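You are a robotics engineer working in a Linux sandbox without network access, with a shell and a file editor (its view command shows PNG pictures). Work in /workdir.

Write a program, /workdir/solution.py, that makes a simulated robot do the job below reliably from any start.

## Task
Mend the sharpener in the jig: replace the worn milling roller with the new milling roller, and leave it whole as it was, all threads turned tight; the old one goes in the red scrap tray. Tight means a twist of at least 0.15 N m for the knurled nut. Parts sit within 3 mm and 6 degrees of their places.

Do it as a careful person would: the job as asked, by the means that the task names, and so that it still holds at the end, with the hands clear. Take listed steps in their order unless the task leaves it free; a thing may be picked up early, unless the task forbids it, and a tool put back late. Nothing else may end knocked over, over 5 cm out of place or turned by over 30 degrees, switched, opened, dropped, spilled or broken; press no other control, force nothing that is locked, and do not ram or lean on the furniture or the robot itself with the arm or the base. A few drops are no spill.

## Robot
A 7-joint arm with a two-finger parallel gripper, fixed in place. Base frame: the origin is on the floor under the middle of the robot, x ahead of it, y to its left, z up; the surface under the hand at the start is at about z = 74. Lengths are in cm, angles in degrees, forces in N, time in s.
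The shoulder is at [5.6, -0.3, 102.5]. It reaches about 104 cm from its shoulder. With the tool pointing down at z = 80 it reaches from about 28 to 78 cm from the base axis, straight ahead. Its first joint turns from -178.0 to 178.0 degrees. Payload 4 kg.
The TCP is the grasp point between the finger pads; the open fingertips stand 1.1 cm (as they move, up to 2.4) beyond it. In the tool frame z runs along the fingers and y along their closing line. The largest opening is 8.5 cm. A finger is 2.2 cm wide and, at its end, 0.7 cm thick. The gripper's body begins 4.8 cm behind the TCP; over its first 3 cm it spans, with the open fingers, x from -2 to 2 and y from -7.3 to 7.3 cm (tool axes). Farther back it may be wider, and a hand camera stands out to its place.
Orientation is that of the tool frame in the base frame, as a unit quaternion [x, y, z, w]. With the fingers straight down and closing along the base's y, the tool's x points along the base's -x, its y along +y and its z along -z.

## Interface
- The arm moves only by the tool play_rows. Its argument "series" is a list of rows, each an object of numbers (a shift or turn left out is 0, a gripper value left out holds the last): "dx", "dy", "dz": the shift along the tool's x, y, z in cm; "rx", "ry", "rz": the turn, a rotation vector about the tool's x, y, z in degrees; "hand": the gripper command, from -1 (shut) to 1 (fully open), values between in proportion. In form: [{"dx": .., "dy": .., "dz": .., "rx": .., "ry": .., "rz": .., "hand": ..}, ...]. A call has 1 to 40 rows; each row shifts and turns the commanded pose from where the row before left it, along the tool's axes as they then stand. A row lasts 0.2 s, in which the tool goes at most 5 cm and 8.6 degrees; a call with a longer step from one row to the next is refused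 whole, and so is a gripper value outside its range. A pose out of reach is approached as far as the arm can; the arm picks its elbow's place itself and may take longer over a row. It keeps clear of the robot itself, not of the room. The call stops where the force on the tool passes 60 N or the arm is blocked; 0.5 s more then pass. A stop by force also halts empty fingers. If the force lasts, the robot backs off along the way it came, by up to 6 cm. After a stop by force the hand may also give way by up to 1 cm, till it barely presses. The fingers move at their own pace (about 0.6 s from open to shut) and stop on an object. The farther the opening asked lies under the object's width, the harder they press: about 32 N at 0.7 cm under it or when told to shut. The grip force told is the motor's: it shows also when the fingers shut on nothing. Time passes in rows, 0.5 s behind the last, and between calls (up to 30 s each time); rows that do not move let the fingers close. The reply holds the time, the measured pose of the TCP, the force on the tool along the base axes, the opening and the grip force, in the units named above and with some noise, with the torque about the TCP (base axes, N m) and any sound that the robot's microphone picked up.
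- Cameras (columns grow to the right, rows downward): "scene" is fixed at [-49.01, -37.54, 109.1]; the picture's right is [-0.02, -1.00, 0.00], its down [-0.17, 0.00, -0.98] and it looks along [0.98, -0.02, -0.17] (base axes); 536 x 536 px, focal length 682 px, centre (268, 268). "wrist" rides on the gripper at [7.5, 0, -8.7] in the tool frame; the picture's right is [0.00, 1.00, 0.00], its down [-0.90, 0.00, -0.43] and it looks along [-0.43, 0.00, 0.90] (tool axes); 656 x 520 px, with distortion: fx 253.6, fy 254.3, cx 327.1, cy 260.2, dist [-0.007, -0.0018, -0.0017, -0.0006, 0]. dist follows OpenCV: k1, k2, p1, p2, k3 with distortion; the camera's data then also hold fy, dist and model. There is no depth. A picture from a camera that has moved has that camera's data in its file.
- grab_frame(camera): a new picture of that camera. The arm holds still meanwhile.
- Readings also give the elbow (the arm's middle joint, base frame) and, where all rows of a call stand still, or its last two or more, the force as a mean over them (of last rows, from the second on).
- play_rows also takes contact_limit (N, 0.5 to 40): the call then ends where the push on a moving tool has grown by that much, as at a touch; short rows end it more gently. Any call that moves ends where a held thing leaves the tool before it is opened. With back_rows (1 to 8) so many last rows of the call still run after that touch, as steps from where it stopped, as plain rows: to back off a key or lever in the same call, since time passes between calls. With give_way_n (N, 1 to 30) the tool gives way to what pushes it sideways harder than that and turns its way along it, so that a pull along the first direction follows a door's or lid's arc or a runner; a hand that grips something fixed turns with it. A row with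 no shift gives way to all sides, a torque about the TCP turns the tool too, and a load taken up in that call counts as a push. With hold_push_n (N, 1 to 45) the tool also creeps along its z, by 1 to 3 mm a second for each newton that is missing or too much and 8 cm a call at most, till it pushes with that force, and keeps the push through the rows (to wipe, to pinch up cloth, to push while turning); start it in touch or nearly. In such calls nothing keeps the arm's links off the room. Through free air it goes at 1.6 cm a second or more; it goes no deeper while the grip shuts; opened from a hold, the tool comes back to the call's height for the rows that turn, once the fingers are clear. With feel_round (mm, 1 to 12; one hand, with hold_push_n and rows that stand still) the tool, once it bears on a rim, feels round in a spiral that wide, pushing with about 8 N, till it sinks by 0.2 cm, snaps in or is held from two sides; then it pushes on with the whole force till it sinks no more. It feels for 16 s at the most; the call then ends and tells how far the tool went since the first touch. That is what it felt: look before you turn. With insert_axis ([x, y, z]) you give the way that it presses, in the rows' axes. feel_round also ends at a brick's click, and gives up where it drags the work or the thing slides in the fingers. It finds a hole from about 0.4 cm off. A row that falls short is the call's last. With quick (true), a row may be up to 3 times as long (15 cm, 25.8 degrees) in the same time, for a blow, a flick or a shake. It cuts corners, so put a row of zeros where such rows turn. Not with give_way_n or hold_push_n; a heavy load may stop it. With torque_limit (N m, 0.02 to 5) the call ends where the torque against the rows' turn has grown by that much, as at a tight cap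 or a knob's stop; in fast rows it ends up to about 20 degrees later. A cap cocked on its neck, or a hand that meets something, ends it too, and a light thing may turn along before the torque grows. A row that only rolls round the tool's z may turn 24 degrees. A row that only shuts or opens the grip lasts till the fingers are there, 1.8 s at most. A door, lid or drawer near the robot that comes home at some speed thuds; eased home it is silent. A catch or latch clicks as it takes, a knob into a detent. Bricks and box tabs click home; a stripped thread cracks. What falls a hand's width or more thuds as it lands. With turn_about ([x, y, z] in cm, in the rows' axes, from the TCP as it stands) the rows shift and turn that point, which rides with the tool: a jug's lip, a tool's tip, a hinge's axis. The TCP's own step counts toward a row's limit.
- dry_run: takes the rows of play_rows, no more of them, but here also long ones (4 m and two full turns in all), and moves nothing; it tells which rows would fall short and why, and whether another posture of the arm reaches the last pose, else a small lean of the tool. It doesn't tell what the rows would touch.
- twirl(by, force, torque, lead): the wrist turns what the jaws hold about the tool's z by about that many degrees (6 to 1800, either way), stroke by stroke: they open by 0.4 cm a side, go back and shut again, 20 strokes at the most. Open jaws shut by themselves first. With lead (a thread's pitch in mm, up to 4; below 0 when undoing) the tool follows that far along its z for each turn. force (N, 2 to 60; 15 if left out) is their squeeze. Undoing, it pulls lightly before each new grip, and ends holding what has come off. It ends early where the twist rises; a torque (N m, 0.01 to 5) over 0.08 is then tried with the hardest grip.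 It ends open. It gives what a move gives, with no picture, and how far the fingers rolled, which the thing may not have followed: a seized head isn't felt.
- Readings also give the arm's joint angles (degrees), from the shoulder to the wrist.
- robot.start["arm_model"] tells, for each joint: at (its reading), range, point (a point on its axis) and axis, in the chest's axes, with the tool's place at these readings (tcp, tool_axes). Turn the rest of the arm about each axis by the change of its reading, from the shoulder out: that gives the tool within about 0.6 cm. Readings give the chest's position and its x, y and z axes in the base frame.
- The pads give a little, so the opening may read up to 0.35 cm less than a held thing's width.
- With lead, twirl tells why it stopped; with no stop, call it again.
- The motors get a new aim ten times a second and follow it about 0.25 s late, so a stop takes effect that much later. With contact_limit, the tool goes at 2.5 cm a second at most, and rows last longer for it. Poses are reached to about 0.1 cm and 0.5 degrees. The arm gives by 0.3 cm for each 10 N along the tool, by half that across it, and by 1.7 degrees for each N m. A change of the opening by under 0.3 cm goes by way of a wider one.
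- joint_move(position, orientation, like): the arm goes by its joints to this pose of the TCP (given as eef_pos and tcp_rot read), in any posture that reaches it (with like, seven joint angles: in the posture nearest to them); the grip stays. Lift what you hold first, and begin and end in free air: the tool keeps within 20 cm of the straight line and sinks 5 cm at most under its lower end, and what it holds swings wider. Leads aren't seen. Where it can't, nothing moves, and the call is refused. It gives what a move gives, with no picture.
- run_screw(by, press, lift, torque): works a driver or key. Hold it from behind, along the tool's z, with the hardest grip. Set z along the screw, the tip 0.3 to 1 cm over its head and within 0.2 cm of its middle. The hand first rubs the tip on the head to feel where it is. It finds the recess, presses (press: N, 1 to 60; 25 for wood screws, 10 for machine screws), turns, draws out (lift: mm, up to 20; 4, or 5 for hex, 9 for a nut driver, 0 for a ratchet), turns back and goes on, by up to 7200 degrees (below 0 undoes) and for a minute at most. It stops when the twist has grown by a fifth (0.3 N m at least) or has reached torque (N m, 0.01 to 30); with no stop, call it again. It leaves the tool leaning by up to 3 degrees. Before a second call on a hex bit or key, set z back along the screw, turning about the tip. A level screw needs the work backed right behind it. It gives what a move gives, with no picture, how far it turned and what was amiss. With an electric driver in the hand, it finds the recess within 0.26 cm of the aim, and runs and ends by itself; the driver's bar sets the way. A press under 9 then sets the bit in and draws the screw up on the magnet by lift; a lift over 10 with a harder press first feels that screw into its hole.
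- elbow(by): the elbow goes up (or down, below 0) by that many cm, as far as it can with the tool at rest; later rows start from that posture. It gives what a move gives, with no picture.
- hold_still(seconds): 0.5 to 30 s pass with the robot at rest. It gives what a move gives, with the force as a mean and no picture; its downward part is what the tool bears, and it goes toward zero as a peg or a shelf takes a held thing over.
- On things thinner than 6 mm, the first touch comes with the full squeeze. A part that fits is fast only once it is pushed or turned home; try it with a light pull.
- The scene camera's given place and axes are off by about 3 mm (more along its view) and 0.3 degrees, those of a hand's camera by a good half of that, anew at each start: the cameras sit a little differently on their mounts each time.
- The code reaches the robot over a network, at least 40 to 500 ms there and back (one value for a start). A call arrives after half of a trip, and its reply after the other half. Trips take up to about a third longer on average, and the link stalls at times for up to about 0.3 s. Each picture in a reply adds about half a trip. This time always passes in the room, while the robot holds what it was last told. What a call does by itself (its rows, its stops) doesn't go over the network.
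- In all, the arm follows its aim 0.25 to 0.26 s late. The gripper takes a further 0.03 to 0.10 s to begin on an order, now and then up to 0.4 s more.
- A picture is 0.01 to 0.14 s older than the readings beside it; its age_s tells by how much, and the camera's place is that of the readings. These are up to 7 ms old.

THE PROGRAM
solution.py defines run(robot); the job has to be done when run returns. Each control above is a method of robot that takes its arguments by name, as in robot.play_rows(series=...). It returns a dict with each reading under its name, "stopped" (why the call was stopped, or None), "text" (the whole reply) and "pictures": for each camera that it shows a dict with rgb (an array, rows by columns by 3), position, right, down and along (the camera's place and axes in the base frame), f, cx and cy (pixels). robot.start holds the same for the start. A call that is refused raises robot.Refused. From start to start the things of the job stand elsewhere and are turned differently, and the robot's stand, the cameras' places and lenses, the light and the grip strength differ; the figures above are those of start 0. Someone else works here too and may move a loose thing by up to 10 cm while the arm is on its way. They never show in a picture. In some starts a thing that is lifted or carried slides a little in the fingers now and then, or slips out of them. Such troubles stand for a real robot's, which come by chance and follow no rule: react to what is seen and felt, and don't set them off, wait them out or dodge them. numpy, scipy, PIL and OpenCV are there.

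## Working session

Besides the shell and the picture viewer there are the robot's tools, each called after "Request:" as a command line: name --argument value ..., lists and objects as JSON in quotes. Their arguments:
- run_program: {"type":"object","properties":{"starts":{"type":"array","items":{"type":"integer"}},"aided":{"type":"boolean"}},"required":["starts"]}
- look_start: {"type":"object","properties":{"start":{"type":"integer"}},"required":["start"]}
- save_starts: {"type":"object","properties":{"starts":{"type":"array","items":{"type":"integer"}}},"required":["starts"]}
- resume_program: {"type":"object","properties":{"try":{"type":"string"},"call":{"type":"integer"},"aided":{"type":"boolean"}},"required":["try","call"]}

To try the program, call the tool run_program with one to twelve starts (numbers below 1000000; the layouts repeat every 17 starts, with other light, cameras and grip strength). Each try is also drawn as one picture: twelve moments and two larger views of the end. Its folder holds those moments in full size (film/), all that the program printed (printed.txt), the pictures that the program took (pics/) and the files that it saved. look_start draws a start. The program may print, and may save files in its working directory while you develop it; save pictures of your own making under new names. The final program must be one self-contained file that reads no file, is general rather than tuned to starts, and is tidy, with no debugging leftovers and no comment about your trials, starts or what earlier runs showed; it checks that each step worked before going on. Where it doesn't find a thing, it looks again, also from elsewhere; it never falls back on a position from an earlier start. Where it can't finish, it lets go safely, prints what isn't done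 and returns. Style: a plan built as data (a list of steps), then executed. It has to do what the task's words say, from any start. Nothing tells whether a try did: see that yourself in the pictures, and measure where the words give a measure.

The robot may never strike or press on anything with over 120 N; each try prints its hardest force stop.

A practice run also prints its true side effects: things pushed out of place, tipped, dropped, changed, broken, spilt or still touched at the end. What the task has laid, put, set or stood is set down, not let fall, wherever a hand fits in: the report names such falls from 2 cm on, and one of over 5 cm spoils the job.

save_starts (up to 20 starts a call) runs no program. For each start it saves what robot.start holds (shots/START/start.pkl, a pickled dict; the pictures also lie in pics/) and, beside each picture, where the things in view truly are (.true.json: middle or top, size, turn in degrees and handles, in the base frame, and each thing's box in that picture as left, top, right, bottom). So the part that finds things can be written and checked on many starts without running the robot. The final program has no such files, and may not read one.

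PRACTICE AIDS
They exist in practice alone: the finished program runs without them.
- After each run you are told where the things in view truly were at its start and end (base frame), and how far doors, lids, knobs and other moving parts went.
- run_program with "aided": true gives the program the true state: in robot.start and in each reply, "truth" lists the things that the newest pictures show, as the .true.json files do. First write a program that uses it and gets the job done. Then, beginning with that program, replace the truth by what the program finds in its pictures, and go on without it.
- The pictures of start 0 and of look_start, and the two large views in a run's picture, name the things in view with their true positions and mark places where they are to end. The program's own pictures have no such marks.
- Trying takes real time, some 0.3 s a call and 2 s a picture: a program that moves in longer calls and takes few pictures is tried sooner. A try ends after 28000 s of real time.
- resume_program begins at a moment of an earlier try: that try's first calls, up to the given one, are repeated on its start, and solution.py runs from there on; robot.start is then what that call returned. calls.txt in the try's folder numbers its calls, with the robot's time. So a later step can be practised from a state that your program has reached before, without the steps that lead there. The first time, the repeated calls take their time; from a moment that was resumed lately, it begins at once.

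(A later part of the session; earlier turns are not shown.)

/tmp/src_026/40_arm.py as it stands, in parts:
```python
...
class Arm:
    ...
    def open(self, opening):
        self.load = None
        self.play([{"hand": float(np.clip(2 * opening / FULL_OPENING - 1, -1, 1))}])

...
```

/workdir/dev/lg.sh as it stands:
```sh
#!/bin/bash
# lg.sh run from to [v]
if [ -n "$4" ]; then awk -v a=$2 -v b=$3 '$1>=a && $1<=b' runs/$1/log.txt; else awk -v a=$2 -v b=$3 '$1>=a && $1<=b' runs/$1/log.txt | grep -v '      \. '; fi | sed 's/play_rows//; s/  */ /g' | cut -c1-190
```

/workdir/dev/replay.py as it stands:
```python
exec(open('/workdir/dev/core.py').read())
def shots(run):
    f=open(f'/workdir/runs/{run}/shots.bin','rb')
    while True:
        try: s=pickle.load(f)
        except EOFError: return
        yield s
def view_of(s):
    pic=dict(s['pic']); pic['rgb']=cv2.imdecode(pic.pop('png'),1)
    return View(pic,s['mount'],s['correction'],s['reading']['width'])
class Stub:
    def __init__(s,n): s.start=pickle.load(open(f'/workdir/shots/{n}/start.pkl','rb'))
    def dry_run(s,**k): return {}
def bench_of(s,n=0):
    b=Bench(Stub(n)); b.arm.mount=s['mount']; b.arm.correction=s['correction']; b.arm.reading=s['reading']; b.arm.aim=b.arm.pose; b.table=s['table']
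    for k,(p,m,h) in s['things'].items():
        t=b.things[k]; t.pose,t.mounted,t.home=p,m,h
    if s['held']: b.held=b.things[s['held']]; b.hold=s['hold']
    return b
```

```bash
cd /workdir; for s in 1 12; do n=$(grep -m1 "DROP top" runs/026_start$s/log.txt | awk '{print $1}'); echo "--- $s"; dev/lg.sh 026_start$s $n $((n+75)) | grep -v -E "push|1 goals|1 guesses|1 views" | cut -c1-165 | head -22; done; cat > /tmp/t.py <<'E'
exec(open('/workdir/dev/replay.py').read())
old=None
for s in shots('026_start3'):
    for t in s['truth'] or []:
        if t['name']=='leaflet' and (t['centre'],t['yaw'])!=old: old=(t['centre'],t['yaw']); print(s['n'],old)
E
python /tmp/t.py
```

```text
--- 1
 189 427.0 DROP top at [-6.31 -4.88 15.48]
 191 429.1 !! put Trouble('dropped')
 191 429.1 ===== take off the top
 199 442.9 rate top 2 views 30 guesses [0.1 0.1] [ 42.01 -33.19 86.77] t22.8 y51.1 tone [0.06 0.05 0.95] ERR [ -2.39 -12.19 12.67] true tilt 180 dyaw 2.1
 199 442.9 recognise top 0.10 [ 42.01 -33.19 86.77] t22.8 y51.1 ERR [ -2.39 -12.19 12.67] true tilt 180 dyaw 2.1 cpu 33.4
 199 442.9 SEARCH top [ 44.12 -33.82 90.76]
 205 514.1 rate top 2 views 20 guesses [0.34 0.23 0.23 0.23] [ 71.71 -19.79 79.28] t81.3 y-159.8 tone [0.07 0.06 1. ] ERR [26.81 2.42 4.18] true tilt 180 dyaw -28.8
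 205 514.1 recognise top 0.34 [ 71.71 -19.79 79.28] t81.3 y-159.8 ERR [26.81 2.42 4.18] true tilt 180 dyaw -28.8 cpu 10.1
 209 531.2 recognise top 0.85 [ 44.01 -21.31 76.6 ] t180.0 y48.4 ERR [ 0.01 -0.01 0. ] true tilt 180 dyaw -0.6 cpu 0.2
 213 537.1 recognise top 0.85 [ 43.99 -21.31 76.6 ] t180.0 y-131.5 ERR [-0.01 -0.01 0. ] true tilt 180 dyaw -0.5 cpu 0.2
 213 537.1 plan top t180 8 goals t0 None cpu 1.6
 218 537.1 plan top t180 4 goals t90 [ 43.31 -22.07 76.37] lean 45 twist 108 cpu 0.0
 218 537.1 PICK top
 229 562.6 PUT top [ 45.39 -20.26 78.9 ] t90.0 y64.5
 230 566.1 DROP top at [-16.19 -12.93 8.74]
 232 568.3 !! put Trouble('dropped')
 232 568.3 ===== take off the top
 241 586.1 rate top 2 views 20 guesses [0.37 0.26 0.16 0.14] [ 39.77 -13.72 77.62] t110.3 y45.8 tone [0.11 0.06 0.58] ERR [14.74 -8.38 74.17] true tilt 147 dyaw 85.8
 241 586.1 recognise top 0.37 [ 39.77 -13.72 77.62] t110.3 y45.8 ERR [14.74 -8.38 74.17] true tilt 147 dyaw 85.8 cpu 10.7
 241 586.1 SEARCH top [ 45.03 -20. 82.18]
 247 638.4 rate top 2 views 20 guesses [0.11 0.09 0.09 0.07] [ 63.68 -27.64 78.45] t98.0 y109.8 tone [0.07 0.05 0.89] ERR [ 38.87 -20.96 75.27] true tilt 148 dyaw -3
 247 638.4 recognise top 0.11 [ 63.68 -27.64 78.45] t98.0 y109.8 ERR [ 38.87 -20.96 75.27] true tilt 148 dyaw -30.2 cpu 9.6
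--- 12
 209 497.5 DROP top at [-1.29 -0.89 15.45]
 211 500.0 !! put Trouble('dropped')
 211 500.0 ===== take off the top
 219 514.2 rate top 2 views 30 guesses [0.38 0.37 0.33] [ 39.51 -59.25 78.69] t100.3 y36.4 tone [0.26 0.13 0.69] ERR [ 20.56 -34.8 77.15] true tilt 0 dyaw -69.6
 219 514.2 recognise top 0.38 [ 39.51 -59.25 78.69] t100.3 y36.4 ERR [ 20.56 -34.8 77.15] true tilt 0 dyaw -69.6 cpu 27.7
 219 514.2 SEARCH top [ 36.32 -54.29 90.71]
 225 583.5 rate top 2 views 20 guesses [0.24 0.21 0.15 0.13] [ 62.3 -54.02 80.15] t102.8 y33.7 tone [0.05 0.03 1. ] ERR [ 43.13 -29.83 78.56] true tilt 0 dyaw -72.3
 225 583.5 recognise top 0.24 [ 62.3 -54.02 80.15] t102.8 y33.7 ERR [ 43.13 -29.83 78.56] true tilt 0 dyaw -72.3 cpu 8.8
 229 602.3 rate top 2 views 20 guesses []
 229 602.3 recognise top 0.00 cpu 8.7
 233 618.4 rate top 2 views 0 guesses []
 233 618.4 rate top 2 views 30 guesses []
 233 618.4 recognise top 0.00 cpu 31.9
 237 655.2 rate top 2 views 0 guesses []
 237 655.2 rate top 2 views 30 guesses [0.29 0.27 0.27 0.27] [ 24.73 -57.22 79.53] t85.1 y45.5 tone [0.07 0.03 0.95] ERR [ 7.4 -34.76 78.34] true tilt 0 dyaw -60.5
 237 655.2 recognise top 0.29 [ 24.73 -57.22 79.53] t85.1 y45.5 ERR [ 7.4 -34.76 78.34] true tilt 0 dyaw -60.5 cpu 23.1
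 241 685.0 rate top 2 views 0 guesses []
 241 685.0 rate top 2 views 30 guesses []
 241 685.0 recognise top 0.00 cpu 13.5
 247 739.7 rate top 2 views 20 guesses [0.14] [ 18.24 -15.26 79.39] t90.0 y94.5 tone [0.11 0.05 0.44] ERR [ 1.44 8.34 78.09] true tilt 0 dyaw -11.5
 247 739.7 recognise top 0.14 [ 18.24 -15.26 79.39] t90.0 y94.5 ERR [ 1.44 8.34 78.09] true tilt 0 dyaw -11.5 cpu 9.2
 251 757.3 rate top 2 views 30 guesses [0.29 0.24 0.23 0.21] [ 21.92 -61.26 80.24] t92.1 y34.8 tone [0.16 0.08 0.95] ERR [ 2.97 -36.78 78.89] true tilt 0 dyaw -71.2
3 ([56.1, -52.0, 87.3], -135.0)
706 ([56.3, -52.6, 87.3], -137.0)
```

```bash
cd /workdir; dev/lg.sh 026_start3 676 707 v | cut -c1-150 | grep -v "push F"; for a in 2:new 7:new 14:new 16:worn 0:worn; do s=${a%:*}; n=$(grep "DROP ${a#*:}" runs/026_start$s/log.txt | tail -1 | awk '{print $1}'); echo "--- $s"; dev/lg.sh 026_start$s $n $((n+42)) | grep -v -E "push|1 goals|1 guesses|examine|scrap|holder|=====" | cut -c1-160 | head -12; done
```

```text
 676 1564.8 . 18 [ 36.05 -38.47 93.99] j[38 73 42] F [-0.2 0.5 0.7] tz -0.01 w 7.35 g 0 
 677 1564.8 rate second nut 2 views 1 guesses []
 677 1564.8 rate second nut 2 views 30 guesses []
 677 1564.8 recognise second nut 0.00 cpu 4.0
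 677 1564.8 SEARCH second nut [ 38.88 -37.32 75.2 ]
 678 1571.9 . 10 [ 38.92 -37.39 106.01] j[ 45 98 112] F [ 0.7 -0.3 -0.5] tz -0.03 w 7.35 g 0 
 679 1571.9 rate second nut 1 views 60 guesses [0.78 0.69 0.68 0.62] [ 52.06 -40.75 75.28] t90.0 y-25.7 tone [0.06 0.04 0.27] ERR [-0.02 0.14 0.08] tr
 680 1580.2 . 9 [ 48.32 -39.48 93.97] j[42 83 48] F [0.7 0.3 0.4] tz 0.00 w 7.35 g 0 
 682 1585.1 . 18 [ 51.95 -35.16 93.97] j[ 19 75 -85] F [ 0.3 -0.1 -0.7] tz 0.02 w 7.35 g 0 
 683 1585.1 rate second nut 2 views 1 guesses [0.73] [ 52. -40.83 75.28] t90.0 y-27.8 tone [0.08 0.04 0.22] ERR [-0.04 0.03 0.08] true tilt 90
 683 1585.1 recognise second nut 0.73 [ 52. -40.83 75.28] t90.0 y-27.8 ERR [-0.04 0.03 0.08] true tilt 90 cpu 0.2
 684 1586.5 . 1 [ 51.9 -35.29 93.93] j[ 19 75 -85] F [ 0.1 -0.3 0.8] tz 0.01 w 7.35 g 0 
 686 1591.3 . 18 [ 48.26 -39.58 94.04] j[42 83 47] F [-0.4 0.4 1.4] tz 0.04 w 7.35 g 0 
 687 1591.3 rate second nut 2 views 1 guesses [0.74] [ 51.99 -40.81 75.28] t90.0 y151.9 tone [0.07 0.04 0.22] ERR [-0.04 0.05 0.08] true tilt 90
 687 1591.3 recognise second nut 0.74 [ 51.99 -40.81 75.28] t90.0 y151.9 ERR [-0.04 0.05 0.08] true tilt 90 cpu 0.2
 687 1591.3 plan second nut t90 1 goals t0 None cpu 0.2
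 688 1591.3 plan second nut t90 4 goals t0 [ 53.29 -38.37 76.94] lean 30 twist 86 cpu 0.0
 688 1591.3 PICK second nut
 689 1594.8 . 8 [ 53.34 -38.32 94.01] j[64 91 61] F [-0.3 -0.8 -0.1] tz 0.03 w 7.35 g 0 
 690 1596.2 . 1 [ 53.33 -38.32 94.01] j[64 91 61] F [ 0.15 0.03 -0.17] tz -0.02 w 4.03 g 0 
 691 1604.1 . 36 {'contact_limit': 7.0} [ 53.36 -38.24 79.79] j[70 80 50] F [ 0.3 -0.2 0.8] tz -0.03 w 4.03 g 0 
 692 1605.8 . 1 [ 53.25 -38.23 79.84] j[70 80 50] F [-0.4 -0.3 -0.6] tz 0.01 w 4.03 g 0 
 693 1606.8 . 1 [ 53.34 -38.35 79.85] j[70 80 50] F [-0.2 0.5 0.4] tz -0.01 w 4.03 g 0 
 694 1606.8 rate second nut 3 views 1 guesses [0.74] [ 51.99 -40.83 75.28] t90.0 y-28.1 tone [0.07 0.04 0.17] ERR [-0.05 0.03 0.08] true tilt 90
 695 1609.7 . 8 {'contact_limit': 7.0} [ 53.28 -38.35 76.8 ] j[72 76 47] F [-1. 0.8 2.3] tz 0.03 w 4.03 g 0 
 696 1610.7 . 1 [ 53.28 -38.41 76.91] j[72 76 47] F [-0.3 0.7 -0.6] tz 0.00 w 4.03 g 0 
 697 1612.0 . 1 [ 53.29 -38.39 76.91] j[72 76 47] F [ 0.22 -0.02 -0.16] tz -0.03 w 2.62 g 33 
 698 1613.4 . 3 [ 53.29 -38.39 76.91] j[72 76 47] F [-0.2 0.27 -0.04] tz 0.00 w 2.62 g 32 
 699 1615.8 . 8 {'contact_limit': 7.0} [ 53.29 -38.44 80.1 ] j[71 78 49] F [ 0. 0.3 -0.7] tz -0.01 w 2.62 g 32 
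 700 1617.1 . 3 [ 53.28 -38.44 80.07] j[71 78 49] F [0.14 0.1 0.02] tz 0.01 w 2.62 g 32 
 700 1617.1 PUT second nut [ 49.42 -25.3 74. ] t0.0 y-134.8
 701 1624.7 . 29 {'contact_limit': 7.0} [ 50.3 -23.84 79.07] j[ 57 87 -152] F [-0.3 0.3 0.6] tz 0.02 w 1.56 g 0 stopped in row 29: the held thing left
 701 1624.7 !! put Trouble('the part slipped out of the fingers')
 701 1624.7 ===== screw on the second nut
 702 1625.8 . 1 [ 50.29 -23.85 79.06] j[ 57 87 -152] F [ 0.11 0.15 -0.12] tz -0.02 w 3.03 g 0 
 703 1628.2 . 8 [ 50.22 -23.73 82.01] j[ 56 89 -150] F [ 1.1 -0.4 -0.1] tz 0.04 w 3.03 g 0 
 704 1629.5 . 3 [ 50.22 -23.75 94.03] j[ 55 97 -141] F [-0.5 0.4 0. ] tz 0.00 w 3.03 g 0 
 705 1633.6 . 16 [ 38.79 -28.73 105.89] j[ 4 79 -149] F [-0.1 0.9 -0.1] tz 0.04 w 3.03 g 0 
 707 1636.4 . 8 [ 34.27 -42.76 94.02] j[ 13 67 -83] F [ 0.4 -0.6 -0.8] tz -0.01 w 3.03 g 0 
--- 2
 514 1111.0 DROP new roller at [ 5.19 -6.11 12. ]
 516 1113.1 !! put Trouble('dropped')
 528 1131.7 rate new roller 2 views 30 guesses [0.43 0.36 0.29 0.28] [ 34.9 -50.62 74.79] t27.0 y-2.2 tone [0.1 0.06 0.65] ERR [-0.06 -1.21 0.47] true tilt 0
 528 1131.7 recognise new roller 0.43 [ 34.9 -50.62 74.79] t27.0 y-2.2 ERR [-0.06 -1.21 0.47] true tilt 0 cpu 7.9
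 528 1131.7 SEARCH new roller [ 35.16 -48.08 88.9 ]
 530 1142.3 rate new roller 1 views 60 guesses [0.64 0.61 0.45 0.44] [ 20.61 -77.65 74. ] t0.0 y-0.2 tone [0.1 0.07 0.36] ERR [-14.49 -29.55 0. ] true tilt 0
 534 1157.6 rate new roller 2 views 20 guesses [0.36 0.29 0.24 0.24] [ 20.31 -82.05 74. ] t0.0 y1.2 tone [0.13 0.07 0.07] ERR [-14.79 -33.95 0. ] true tilt 0
 534 1157.6 recognise new roller 0.36 [ 20.31 -82.05 74. ] t0.0 y1.2 ERR [-14.79 -33.95 0. ] true tilt 0 cpu 5.8
 538 1169.6 rate new roller 2 views 20 guesses [0.35 0.27 0.24 0.24] [ 20.34 -81.94 74. ] t0.0 y1.7 tone [0.13 0.07 0.07] ERR [-14.76 -33.84 0. ] true tilt 0
 538 1169.6 recognise new roller 0.35 [ 20.34 -81.94 74. ] t0.0 y1.7 ERR [-14.76 -33.84 0. ] true tilt 0 cpu 5.1
 542 1180.7 rate new roller 2 views 30 guesses [0.33 0.33 0.32 0.32] [ 30.69 -62.72 74.73] t90.0 y135.1 tone [0.28 0.02 0.65] ERR [ -6.45 -16.67 -2.17] true til
 542 1180.7 recognise new roller 0.33 [ 30.69 -62.72 74.73] t90.0 y135.1 ERR [ -6.45 -16.67 -2.17] true tilt 0 cpu 6.7
--- 7
 466 1248.2 DROP new roller at [ 0.97 -1.24 12.27]
 468 1250.9 !! put Trouble('dropped')
 480 1273.8 rate new roller 2 views 30 guesses [0.46 0.45 0.33 0.25] [ 46.94 -48.25 81.05] t17.0 y-1.7 tone [0.11 0.04 0.44] ERR [-0.82 0.13 0.23] true tilt 0
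 480 1273.8 recognise new roller 0.46 [ 46.94 -48.25 81.05] t17.0 y-1.7 ERR [-0.82 0.13 0.23] true tilt 0 cpu 8.1
 480 1273.8 SEARCH new roller [ 48.66 -48.54 89.2 ]
 482 1285.4 rate new roller 1 views 60 guesses [0.39 0.38 0.36 0.32] [ 27.55 -29.04 74. ] t0.0 y-0.0 tone [0.17 0.06 0.13] ERR [-21.05 19.46 -6.7 ] true tilt 0
 486 1303.3 rate new roller 2 views 20 guesses [0.29 0.28 0.27 0.26] [ 23. -26.7 74. ] t0.0 y0.7 tone [0.14 0.05 0.26] ERR [-25.6 21.8 -6.7] true tilt 0
 486 1303.3 recognise new roller 0.29 [ 23. -26.7 74. ] t0.0 y0.7 ERR [-25.6 21.8 -6.7] true tilt 0 cpu 5.7
 490 1316.2 rate new roller 2 views 20 guesses [0.41 0.24 0.23 0.21] [ 27.23 -24.67 74.14] t7.2 y0.2 tone [0.16 0.05 0.29] ERR [-21.01 23.83 -6.59] true tilt 0
 490 1316.2 recognise new roller 0.41 [ 27.23 -24.67 74.14] t7.2 y0.2 ERR [-21.01 23.83 -6.59] true tilt 0 cpu 5.1
 494 1328.4 rate new roller 2 views 20 guesses [0.29 0.21 0.2 0.19] [ 32.91 -33.88 74.72] t90.0 y-45.9 tone [0.19 0.08 0.27] ERR [-13.61 16.64 -8.88] true tilt 
 494 1328.4 recognise new roller 0.29 [ 32.91 -33.88 74.72] t90.0 y-45.9 ERR [-13.61 16.64 -8.88] true tilt 0 cpu 6.2
--- 14
 393 884.5 DROP new roller at [ 1.22 -3.42 12.14]
 395 886.7 !! put Trouble('dropped')
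 407 906.1 rate new roller 2 views 30 guesses [0.66 0.57 0.56 0.54] [ 44.66 -42.92 76.31] t25.2 y-2.8 tone [0.19 0.06 0.22] ERR [-1.33 -1.99 -0.66] true tilt 0
 407 906.1 recognise new roller 0.66 [ 44.66 -42.92 76.31] t25.2 y-2.8 ERR [-1.33 -1.99 -0.66] true tilt 0 cpu 8.1
 411 920.0 rate new roller 2 views 30 guesses [0.67 0.55 0.55 0.48] [ 46.97 -40.34 76.72] t2.5 y0.1 tone [0.08 0.03 0.73] ERR [ 0.02 -0.13 0.01] true tilt 0
 411 920.0 recognise new roller 0.67 [ 46.97 -40.34 76.72] t2.5 y0.1 ERR [ 0.02 -0.13 0.01] true tilt 0 cpu 8.8
 411 920.0 plan new roller t3 4 goals t0 None cpu 0.6
 411 920.0 DRAG new roller [ 46.97 -40.34 76.72] t2.5 y115.7
 411 920.0 !! drag Trouble("the new roller can't be got at where it lies")
 421 945.4 rate new roller 2 views 30 guesses [0.57 0.5 0.46 0.45] [ 48.65 -39.05 78.52] t5.1 y1.1 tone [0.15 0.05 0.38] ERR [1.71 0.79 1.81] true tilt 0
 421 945.4 recognise new roller 0.65 [ 47.03 -40.14 76.82] t1.4 y116.3 ERR [ 0.06 -0.03 0.12] true tilt 0 cpu 8.3
 422 945.4 PICK new roller
--- 16
 295 654.8 DROP worn roller at [ 7.9 1.56 10.94]
 297 656.7 !! put Trouble('dropped')
 309 681.3 rate worn roller 2 views 30 guesses [0.74 0.54 0.49 0.46] [ 38.8 -62.46 74.76] t90.0 y-48.5 tone [0.83 0.2 0.18] ERR [0.03 0.12 0.06] true tilt 89
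 309 681.3 recognise worn roller 0.74 [ 38.8 -62.46 74.76] t90.0 y-48.5 ERR [0.03 0.12 0.06] true tilt 89 cpu 8.9
 313 695.8 rate worn roller 2 views 30 guesses [0.76 0.74 0.59 0.55] [ 38.79 -62.46 74.76] t90.0 y-48.4 tone [0.83 0.21 0.21] ERR [0.02 0.12 0.06] true tilt 89
 313 695.8 recognise worn roller 0.76 [ 38.79 -62.46 74.76] t90.0 y-48.4 ERR [0.02 0.12 0.06] true tilt 89 cpu 6.9
 313 695.8 plan worn roller t90 13 goals t0 None cpu 0.0
 313 695.8 plan worn roller t90 4 goals t0 None cpu 0.0
 317 695.8 plan worn roller t90 4 goals t90 None cpu 0.1
 317 695.8 DRAG worn roller [ 38.79 -62.46 74.76] t90.0 y-138.4
 317 695.8 !! drag Trouble("the worn roller can't be got at where it lies")
 327 718.9 rate worn roller 2 views 30 guesses [0.72 0.67 0.66 0.64] [ 38.82 -62.47 74.76] t90.0 y-48.8 tone [0.84 0.22 0.21] ERR [0.03 0.12 0.06] true tilt 89
--- 0
 468 935.4 DROP worn roller at [ 6.73 1.18 15.31]
 470 937.4 !! put Trouble('dropped')
 482 959.8 rate worn roller 2 views 30 guesses [0.47 0.45] [ 32.26 -40.88 76.78] t55.7 y14.6 tone [0.4 0.19 0.26] ERR [-1.43 1.45 0.62] true tilt 0
 482 959.8 recognise worn roller 0.47 [ 32.26 -40.88 76.78] t55.7 y14.6 ERR [-1.43 1.45 0.62] true tilt 0 cpu 7.0
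 482 959.8 SEARCH worn roller [ 35.7 -43.77 92.22]
 484 969.4 rate worn roller 1 views 60 guesses []
 488 984.9 rate worn roller 2 views 30 guesses []
 488 984.9 recognise worn roller 0.00 cpu 9.2
 492 999.4 rate worn roller 2 views 30 guesses []
 492 999.4 recognise worn roller 0.00 cpu 9.8
 496 1015.8 rate worn roller 2 views 30 guesses []
 496 1015.8 recognise worn roller 0.00 cpu 7.1
```

```bash
cd /workdir; ls; wc -l src/*.py; cat dev/build.sh; cat src/00_head.py src/10_geometry.py src/20_things.py
```

```text
__pycache__
dev
pics
runs
shots
solution.py
src
start0
   24 src/00_head.py
  195 src/10_geometry.py
  125 src/20_things.py
  255 src/30_vision.py
  188 src/40_arm.py
  235 src/50_bench.py
  291 src/55_handling.py
  272 src/60_steps.py
 1585 total
#!/bin/bash
# build.sh [extra dev files...]  ("final" for the plain program)
cd /workdir
if [ "$1" = final ]; then cat src/[0-9]*.py > solution.py; else cat src/[0-9]*.py dev/trace.py "$@" > solution.py; fi
python -m py_compile solution.py && wc -l solution.py
"""Replace the worn milling roller of the sharpener that stands in the jig.

Every thing is described by a few prisms. Their edges are fitted to the wrist camera's pictures,
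on the table as well as between the fingers. The job is the list PLAN; each of its steps looks
where its part is, brings it to its goal and checks the result. A step that goes wrong starts
over from whatever is then seen.

Lengths are in cm and angles in degrees; a pose is a 4 x 4 matrix in the base frame.
"""
from collections import namedtuple
from functools import lru_cache
from itertools import islice, product

import cv2
import numpy as np
from scipy import ndimage
from scipy.spatial.transform import Rotation

UP = np.array([0.0, 0.0, 1.0])


class Trouble(Exception):
    """A step went wrong in a way that a fresh attempt may cure."""


# ---------------------------------------------------------------------------------------------
# Poses and shapes
# ---------------------------------------------------------------------------------------------

def shift(x=0.0, y=0.0, z=0.0):
    pose = np.eye(4)
    pose[:3, 3] = x, y, z
    return pose


def turn(x=0.0, y=0.0, z=0.0):
    """The pose that turns by a rotation vector."""
    pose = np.eye(4)
    pose[:3, :3] = cv2.Rodrigues(np.radians([x, y, z]).astype(float))[0]
    return pose


def nudge(step):
    return shift(*step[:3]) @ turn(*step[3:6])


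def inverse(pose):
    return np.linalg.inv(pose)


def apply(pose, points):
    return np.asarray(points, float) @ pose[:3, :3].T + pose[:3, 3]


def placed(pose, position):
    """The same orientation at another position."""
    pose = pose.copy()
    pose[:3, 3] = position
    return pose


def raised(pose, height):
    return shift(z=height) @ pose


def pivoted(pose, frame, step):
    """The pose after a motion that is given in another frame."""
    return frame @ nudge(step) @ inverse(frame) @ pose


def rotation_of(pose):
    return Rotation.from_matrix(pose[:3, :3]).as_rotvec(degrees=True)


def heading(vector):
    return np.degrees(np.arctan2(vector[1], vector[0]))


def yaw_of(pose):
    return heading(pose[:3, 0])


def tilt_of(pose):
    return np.degrees(np.arccos(np.clip(pose[2, 2], -1, 1)))


def wrap(angle, period=360.0):
    return (angle + period / 2) % period - period / 2


def within(pose, goal, distance, angle):
    error = inverse(goal) @ pose
    return np.linalg.norm(error[:3, 3]) < distance and np.linalg.norm(rotation_of(error)) < angle


def apart(one, other):
    """Level distance between two poses."""
    return np.linalg.norm(one[:2, 3] - other[:2, 3])


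def unit(vectors):
    return vectors / np.maximum(np.linalg.norm(vectors, axis=-1, keepdims=True), 1e-9)


def grid(*axes):
    return np.array(list(product(*axes)), float)


def around(extent, step):
    """Evenly spaced values on both sides of 0."""
    return step * np.arange(-round(extent / step), round(extent / step) + 1)


# An upright prism over a rectangle with half sides a, b and corner radius r, centred at x, y.
# A "solid" shows edges and fills room, a "shell" only shows edges, a "bulk" only fills room, and
# a "hole" shows its rims and takes room away.
Prism = namedtuple("Prism", "a b r z0 z1 x y role", defaults=(0.0, 0.0, "solid"))


def cylinder(r, z0, z1, x=0.0, y=0.0, role="solid"):
    return Prism(r, r, r, z0, z1, x, y, role)


def outline(prism, step):
    """Points round a prism's base, and the outward normals there."""
    points, normals = [], []
    arc = int(np.clip(round(prism.r * 1.6 / step), 4, 12)) if prism.r > 0.1 else 0
    a, b = prism.a - prism.r, prism.b - prism.r
    corners = np.array([[a, b], [-a, b], [-a, -b], [a, -b], [a, b]])
    for k in range(4):
        side = round(np.linalg.norm(corners[k + 1] - corners[k]) / step)
        angles = np.r_[(np.arange(arc) + 0.5) / max(arc, 1), np.ones(side)]
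        share = np.r_[np.zeros(arc), (np.arange(side) + 0.5) / max(side, 1)]
        normal = np.c_[np.cos((k + angles) * np.pi / 2), np.sin((k + angles) * np.pi / 2)]
        points.append(corners[k] + np.outer(share, corners[k + 1] - corners[k]) + prism.r * normal)
        normals.append(normal)
    return np.vstack(points) + [prism.x, prism.y], np.vstack(normals)


class Shape:
    """A rigid thing made of prisms, in its own frame."""

    def __init__(self, *prisms, step=0.3):
        self.prisms, self.step = prisms, step
        self.outlines = [outline(prism, step) for prism in prisms]
        self.sizes = np.array([(prism._replace(z1=99) if prism.role == "hole" else prism)[:7] for prism in prisms])
        self.filled = np.array([prism.role in ("solid", "bulk") for prism in prisms])
        self.hollow = np.array([prism.role == "hole" for prism in prisms])
        self.skin = np.vstack([
            np.c_[points, np.full(len(points), z)]
            for prism, (points, _) in zip(prisms, self.outlines) if prism.role != "hole"
            for z in np.linspace(prism.z0, prism.z1, 2 + int((prism.z1 - prism.z0) / 2 / step))])
        self.middle = (self.skin.min(0) + self.skin.max(0)) / 2
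        self.core = self.middle + 0.85 * (self.skin - self.middle)
        self.radius = np.linalg.norm(self.skin - self.middle, axis=1).max()

    def distance(self, points):
        """Signed distance of points from the shape."""
        a, b, r, z0, z1, x, y = self.sizes.T
        u = np.abs(points[..., 0, None] - x) - (a - r)
        v = np.abs(points[..., 1, None] - y) - (b - r)
        side = np.hypot(np.maximum(u, 0), np.maximum(v, 0)) + np.minimum(np.maximum(u, v), 0) - r
        end = np.maximum(z0 - points[..., 2, None], points[..., 2, None] - z1)
        outside = np.hypot(np.maximum(side, 0), np.maximum(end, 0))
        each = outside + np.minimum(np.maximum(side, end), 0)
        return np.maximum(each[..., self.filled].min(-1), -each[..., self.hollow].min(-1, initial=np.inf))

    def hides(self, points, eye):
        """Which points the shape hides from the eye."""
        rays = unit(eye - points)
        nearest = np.einsum("ij,ij->i", self.middle - points, rays)
        miss = np.linalg.norm(points + nearest[:, None] * rays - self.middle, axis=1)
        travel = np.maximum(nearest - self.radius, 0.08)
        end = np.minimum(nearest + self.radius, np.linalg.norm(eye - points, axis=1))
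        hidden = np.zeros(len(points), bool)
        going = np.flatnonzero((miss < self.radius) & (travel < end))
        while len(going):
            gap = self.distance(points[going] + travel[going, None] * rays[going])
            hidden[going] = gap < -0.012
            travel[going] += np.maximum(gap, 0.12)
            going = going[~hidden[going] & (travel[going] < end[going])]
        return hidden

    def edges(self, eye):
        """Points on the edges that show from the eye, and the tangents there."""
        found = []
        for prism, (points, normals) in zip(self.prisms, self.outlines):
            if prism.role == "bulk":
                continue
            facing = np.einsum("ij,ij->i", normals, eye[:2] - points) > 0
            tangents = np.c_[-normals[:, 1], normals[:, 0], np.zeros(len(points))]
            for z, in_view in ((prism.z1, eye[2] > prism.z1), (prism.z0, eye[2] < prism.z0)):
                shown = in_view | (facing & (prism.role != "hole"))
                found.append((np.c_[points, np.full(len(points), z)][shown], tangents[shown]))
            if prism.role != "hole":
                count = max(2, round((prism.z1 - prism.z0) / self.step))
                heights = prism.z0 + (np.arange(count) + 0.5) / count * (prism.z1 - prism.z0)
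                for k in np.flatnonzero(facing != np.roll(facing, 1)):
                    graze = np.tile((points[k] + points[k - 1]) / 2, (count, 1))
                    found.append((np.c_[graze, heights], np.tile(UP, (count, 1))))
        points, tangents = (np.vstack(part) for part in zip(*found))
        shown = ~self.hides(points, eye)
        return points[shown], tangents[shown]


def bottom(shape, pose):
    return apply(pose, shape.skin)[:, 2].min()


def gap_between(shape, pose, others):
    """The least distance of a shape from other (shape, pose) pairs; below 0 where they overlap."""
    skin, gap = apply(pose, shape.skin), 5.0
    for other, at in others:
        local = apply(inverse(at), skin)
        local = local[np.linalg.norm(local - other.middle, axis=1) < other.radius + gap]
        if len(local):
            theirs = apply(inverse(pose) @ at, other.skin)
            gap = min(gap, other.distance(local).min(), shape.distance(theirs).min())
    return gap


# ---------------------------------------------------------------------------------------------
# The things of the job, and the hand
# ---------------------------------------------------------------------------------------------

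STUD_X, STUD_TOP = 4.0, 14.2
PIN_Y, PIN_TOP = 1.1, 10.8
STUD_HOLES = [(-STUD_X, 0.0), (STUD_X, 0.0)]

JIG = Shape(Prism(7.8, 5.2, 0, 0, 0.8), Prism(6.0, 3.9, 0.3, 0.8, 2.8), step=0.4)
BODY = Shape(Prism(4.8, 2.7, 0.8, 0.9, 6.0, role="bulk"), cylinder(2.0, 6.0, 6.7),
             *[Prism(0.8, 2.7, 0.8, 2.8, 10.9, x) for x, _ in STUD_HOLES],
             *[cylinder(0.28, 10.9, STUD_TOP, x) for x, _ in STUD_HOLES],
             *[Prism(3.2, 0.1, 0, 10.7, 10.9, 0, y, "bulk") for y in (-2.5, 2.5)])
RING = Shape(Prism(4.9, 2.9, 0.8, 0, 0.8), cylinder(1.9, 0, 0.8, role="hole"),
             *[cylinder(0.33, 0, 0.8, x, role="hole") for x, _ in STUD_HOLES])
TOP = Shape(Prism(4.9, 2.9, 0.8, 0, 1.4), cylinder(1.38, 1.4, 2.6), cylinder(0.78, 0, 2.6, role="hole"),
            *[cylinder(0.33, 0, 1.4, x, role="hole") for x, _ in STUD_HOLES])
NUT = Shape(cylinder(0.68, 0, 1.25), cylinder(1.28, 1.25, 2.4), cylinder(0.32, 0, 2.4, role="hole"), step=0.2)
ROLLER = Shape(cylinder(0.7, 0, 5.0), cylinder(0.55, 5.0, 5.8), cylinder(0.73, 4.85, 5.15, role="bulk"), step=0.2)
HOLDER = Shape(Prism(3.0, 3.0, 0, 0, 1.4), cylinder(0.17, 1.4, 3.2, role="bulk"))
TRAY = Shape(Prism(6.5, 5.0, 0.9, 0.5, 2.7, role="shell"), Prism(6.2, 4.7, 0.7, 0.4, 2.7, role="hole"),
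             Prism(6.2, 4.7, 0.7, 0, 0.4, role="bulk"),
             *[Prism(0.14, 4.3, 0, 0, 2.7, x, 0, "bulk") for x in (-6.35, 6.35)],
             *[Prism(5.8, 0.14, 0, 0, 2.7, 0, y, "bulk") for y in (-4.85, 4.85)], step=0.4)

ROLLER_RIMS = np.array([0, 4.27, 5.05, 5.8])     # its foot, both ends of its pinion, and its cap
CARRIER, BOSS_TOP, HOLDER_SEAT, TRAY_FLOOR, TRAY_INSIDE = 6.7, 2.6, 1.4, 0.4, (6.8, 5.3)
RING_HOME, TOP_HOME = shift(z=10.9), shift(z=11.7)
ROLLER_HOMES = [shift(0, y, CARRIER) for y in (-PIN_Y, PIN_Y)]
NUT_HOMES = [shift(x, y, 13.1) for x, y in STUD_HOLES]
PITCH, THREAD_LENGTH = 0.1, 0.6
SHARPENER = Shape(*[prism._replace(x=prism.x + at[0, 3], z0=prism.z0 + at[2, 3], z1=prism.z1 + at[2, 3])
                    for shape, at in [(JIG, np.eye(4)), (TOP, TOP_HOME), *[(NUT, at) for at in NUT_HOMES]]
                    for prism in shape.prisms], Prism(4.8, 2.7, 0.8, 0.9, 11.7, role="bulk"), step=0.4)

# Where the fingers take a part: its width there, the height of the grip on a standing and on a
# lying part, how far the tips reach past it, and the shifts along the part that are worth trying.
Grip = namedtuple("Grip", "width height waist bite shifts")

# period: the turn after which it looks the same (0 if round); rests: the tilts at which it comes
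# to rest; proof: the support that its edges must find.
Kind = namedtuple("Kind", "shape period rests colour proof grip", defaults=(None,))

# The ranges of a thing's colour.
Colour = namedtuple("Colour", "warmth yellowness lightness", defaults=[(-9, 9)] * 3)

GREY = (-0.3, 0.31)
NUT_GRIP, ROLLER_GRIP = Grip(2.55, 1.85, 1.8, 0.5, (0,)), Grip(1.38, 5.0, 3.4, 0.6, (0,))
TOP_GRIP = Grip(5.8, 0.7, 1.25, 0.52, (0, -1.5, 1.5, -3, 3))
RING_GRIP = TOP_GRIP._replace(height=0.4, waist=0.4, bite=0.28)

SHARPENER_KIND = Kind(SHARPENER, 180, (0,), Colour(), 0.52)
JIG_KIND, BODY_KIND = SHARPENER_KIND._replace(shape=JIG), SHARPENER_KIND._replace(shape=BODY)
TRAY_KIND = Kind(TRAY, 180, (0,), Colour((0.35, 1), yellowness=(-1, 0.14)), 0.5)
HOLDER_KIND = Kind(HOLDER, 90, (0,), Colour((0.2, 0.7)), 0.5)
NUT_KIND = Kind(NUT, 0, (0, 65, 90, 180), Colour(GREY, lightness=(0, 0.65)), 0.45, NUT_GRIP)
TOP_KIND = Kind(TOP, 180, (0, 90, 180), Colour(GREY, lightness=(0.4, 2)), 0.5, TOP_GRIP)
RING_KIND = Kind(RING, 180, (0,), Colour(GREY, lightness=(0.25, 2)), 0.5, RING_GRIP)
WORN_KIND = Kind(ROLLER, 0, (0, 90), Colour((0.35, 1), (0.06, 1), (0, 0.6)), 0.4, ROLLER_GRIP)
NEW_KIND = WORN_KIND._replace(colour=Colour((-0.4, 0.55)))


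class Thing:
    """A thing of the job, and where it was last seen.

    Its home is its pose on the sharpener's body; its stand is where it best waits on the table:
    so far beside the jig, away from the tray, and so far ahead of it.
    """

    def __init__(self, name, kind, home=None, stand=(10, -11)):
        self.name, self.kind, self.shape, self.home, self.stand = name, kind, kind.shape, home, stand
        self.pose = None
        self.mounted = False

    @property
    def middle(self):
        return apply(self.pose, self.shape.middle)

    def seen_at(self, pose):
        self.pose = pose if self.pose is None else likest(self.kind, pose, self.pose)


def orientations(kind, tilts):
    """Orientations that cover all the ways in which a thing can lie at these tilts."""
    fine = np.degrees(0.8 / kind.shape.radius)
    spins = np.arange(0, kind.period, fine) if kind.period else [0]
    for tilt in tilts:
        count = max(1, round(360 * np.sin(np.radians(tilt)) / max(fine, 25 if kind.period else 0)))
        for bearing, spin in product(np.arange(count) * 360 / count, spins):
            yield turn(z=bearing) @ turn(y=tilt) @ turn(z=spin - bearing)


def likest(kind, pose, former):
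    """Of the poses in which a thing looks the same, the one nearest to a former pose; a round thing gets a level y."""
    if not kind.period:
        return placed(turn(z=heading(pose[:3, 2])) @ turn(y=tilt_of(pose)), pose[:3, 3])
    return pose @ turn(z=kind.period * round(yaw_of(inverse(pose) @ former) / kind.period))


def resting(shape, orientation, point):
    """The pose in which a shape's middle is over a point and its lowest spot is level with it."""
    middle = apply(orientation, shape.middle)
    return shift(*point - [middle[0], middle[1], bottom(shape, orientation)]) @ orientation


FULL_OPENING = 8.5
WRIST = Shape(cylinder(4.3, -31, -7.3), Prism(1.5, 2.0, 0, -10.8, -6.6, -3.9),
              Prism(1.9, 1.7, 0, -10.5, -6.8, 7.5), Prism(2.4, 5.0, 0, -14.6, -11.5, 5.5), step=1.0)


def fingertip(opening):
    """How far the fingertips stand beyond the TCP; they swing forward as they close."""
    return np.sqrt(5.71 ** 2 - (opening / 2 - 0.54) ** 2) - 3.24


@lru_cache(maxsize=32)
def fingers(opening):
    """Pads, links and palm in the tool frame."""
    tip, half = fingertip(opening), opening / 2
    return Shape(Prism(2.0, 5.5 + 0.22 * opening, 0, -8.0, -4.8),
                 *[Prism(1.1, 0.37, 0, tip - 3.8, tip, 0, side * (half + 0.37)) for side in (-1, 1)],
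                 *[Prism(1.5, 0.7, 0, tip - 5.0, tip - 3.0, 0, side * (half + 1.2)) for side in (-1, 1)],
                 *[Prism(2.0, 2.1, 0, -4.8, tip - 4.0, 0, side * (0.7 * half + 2.3)) for side in (-1, 1)], step=0.5)
```

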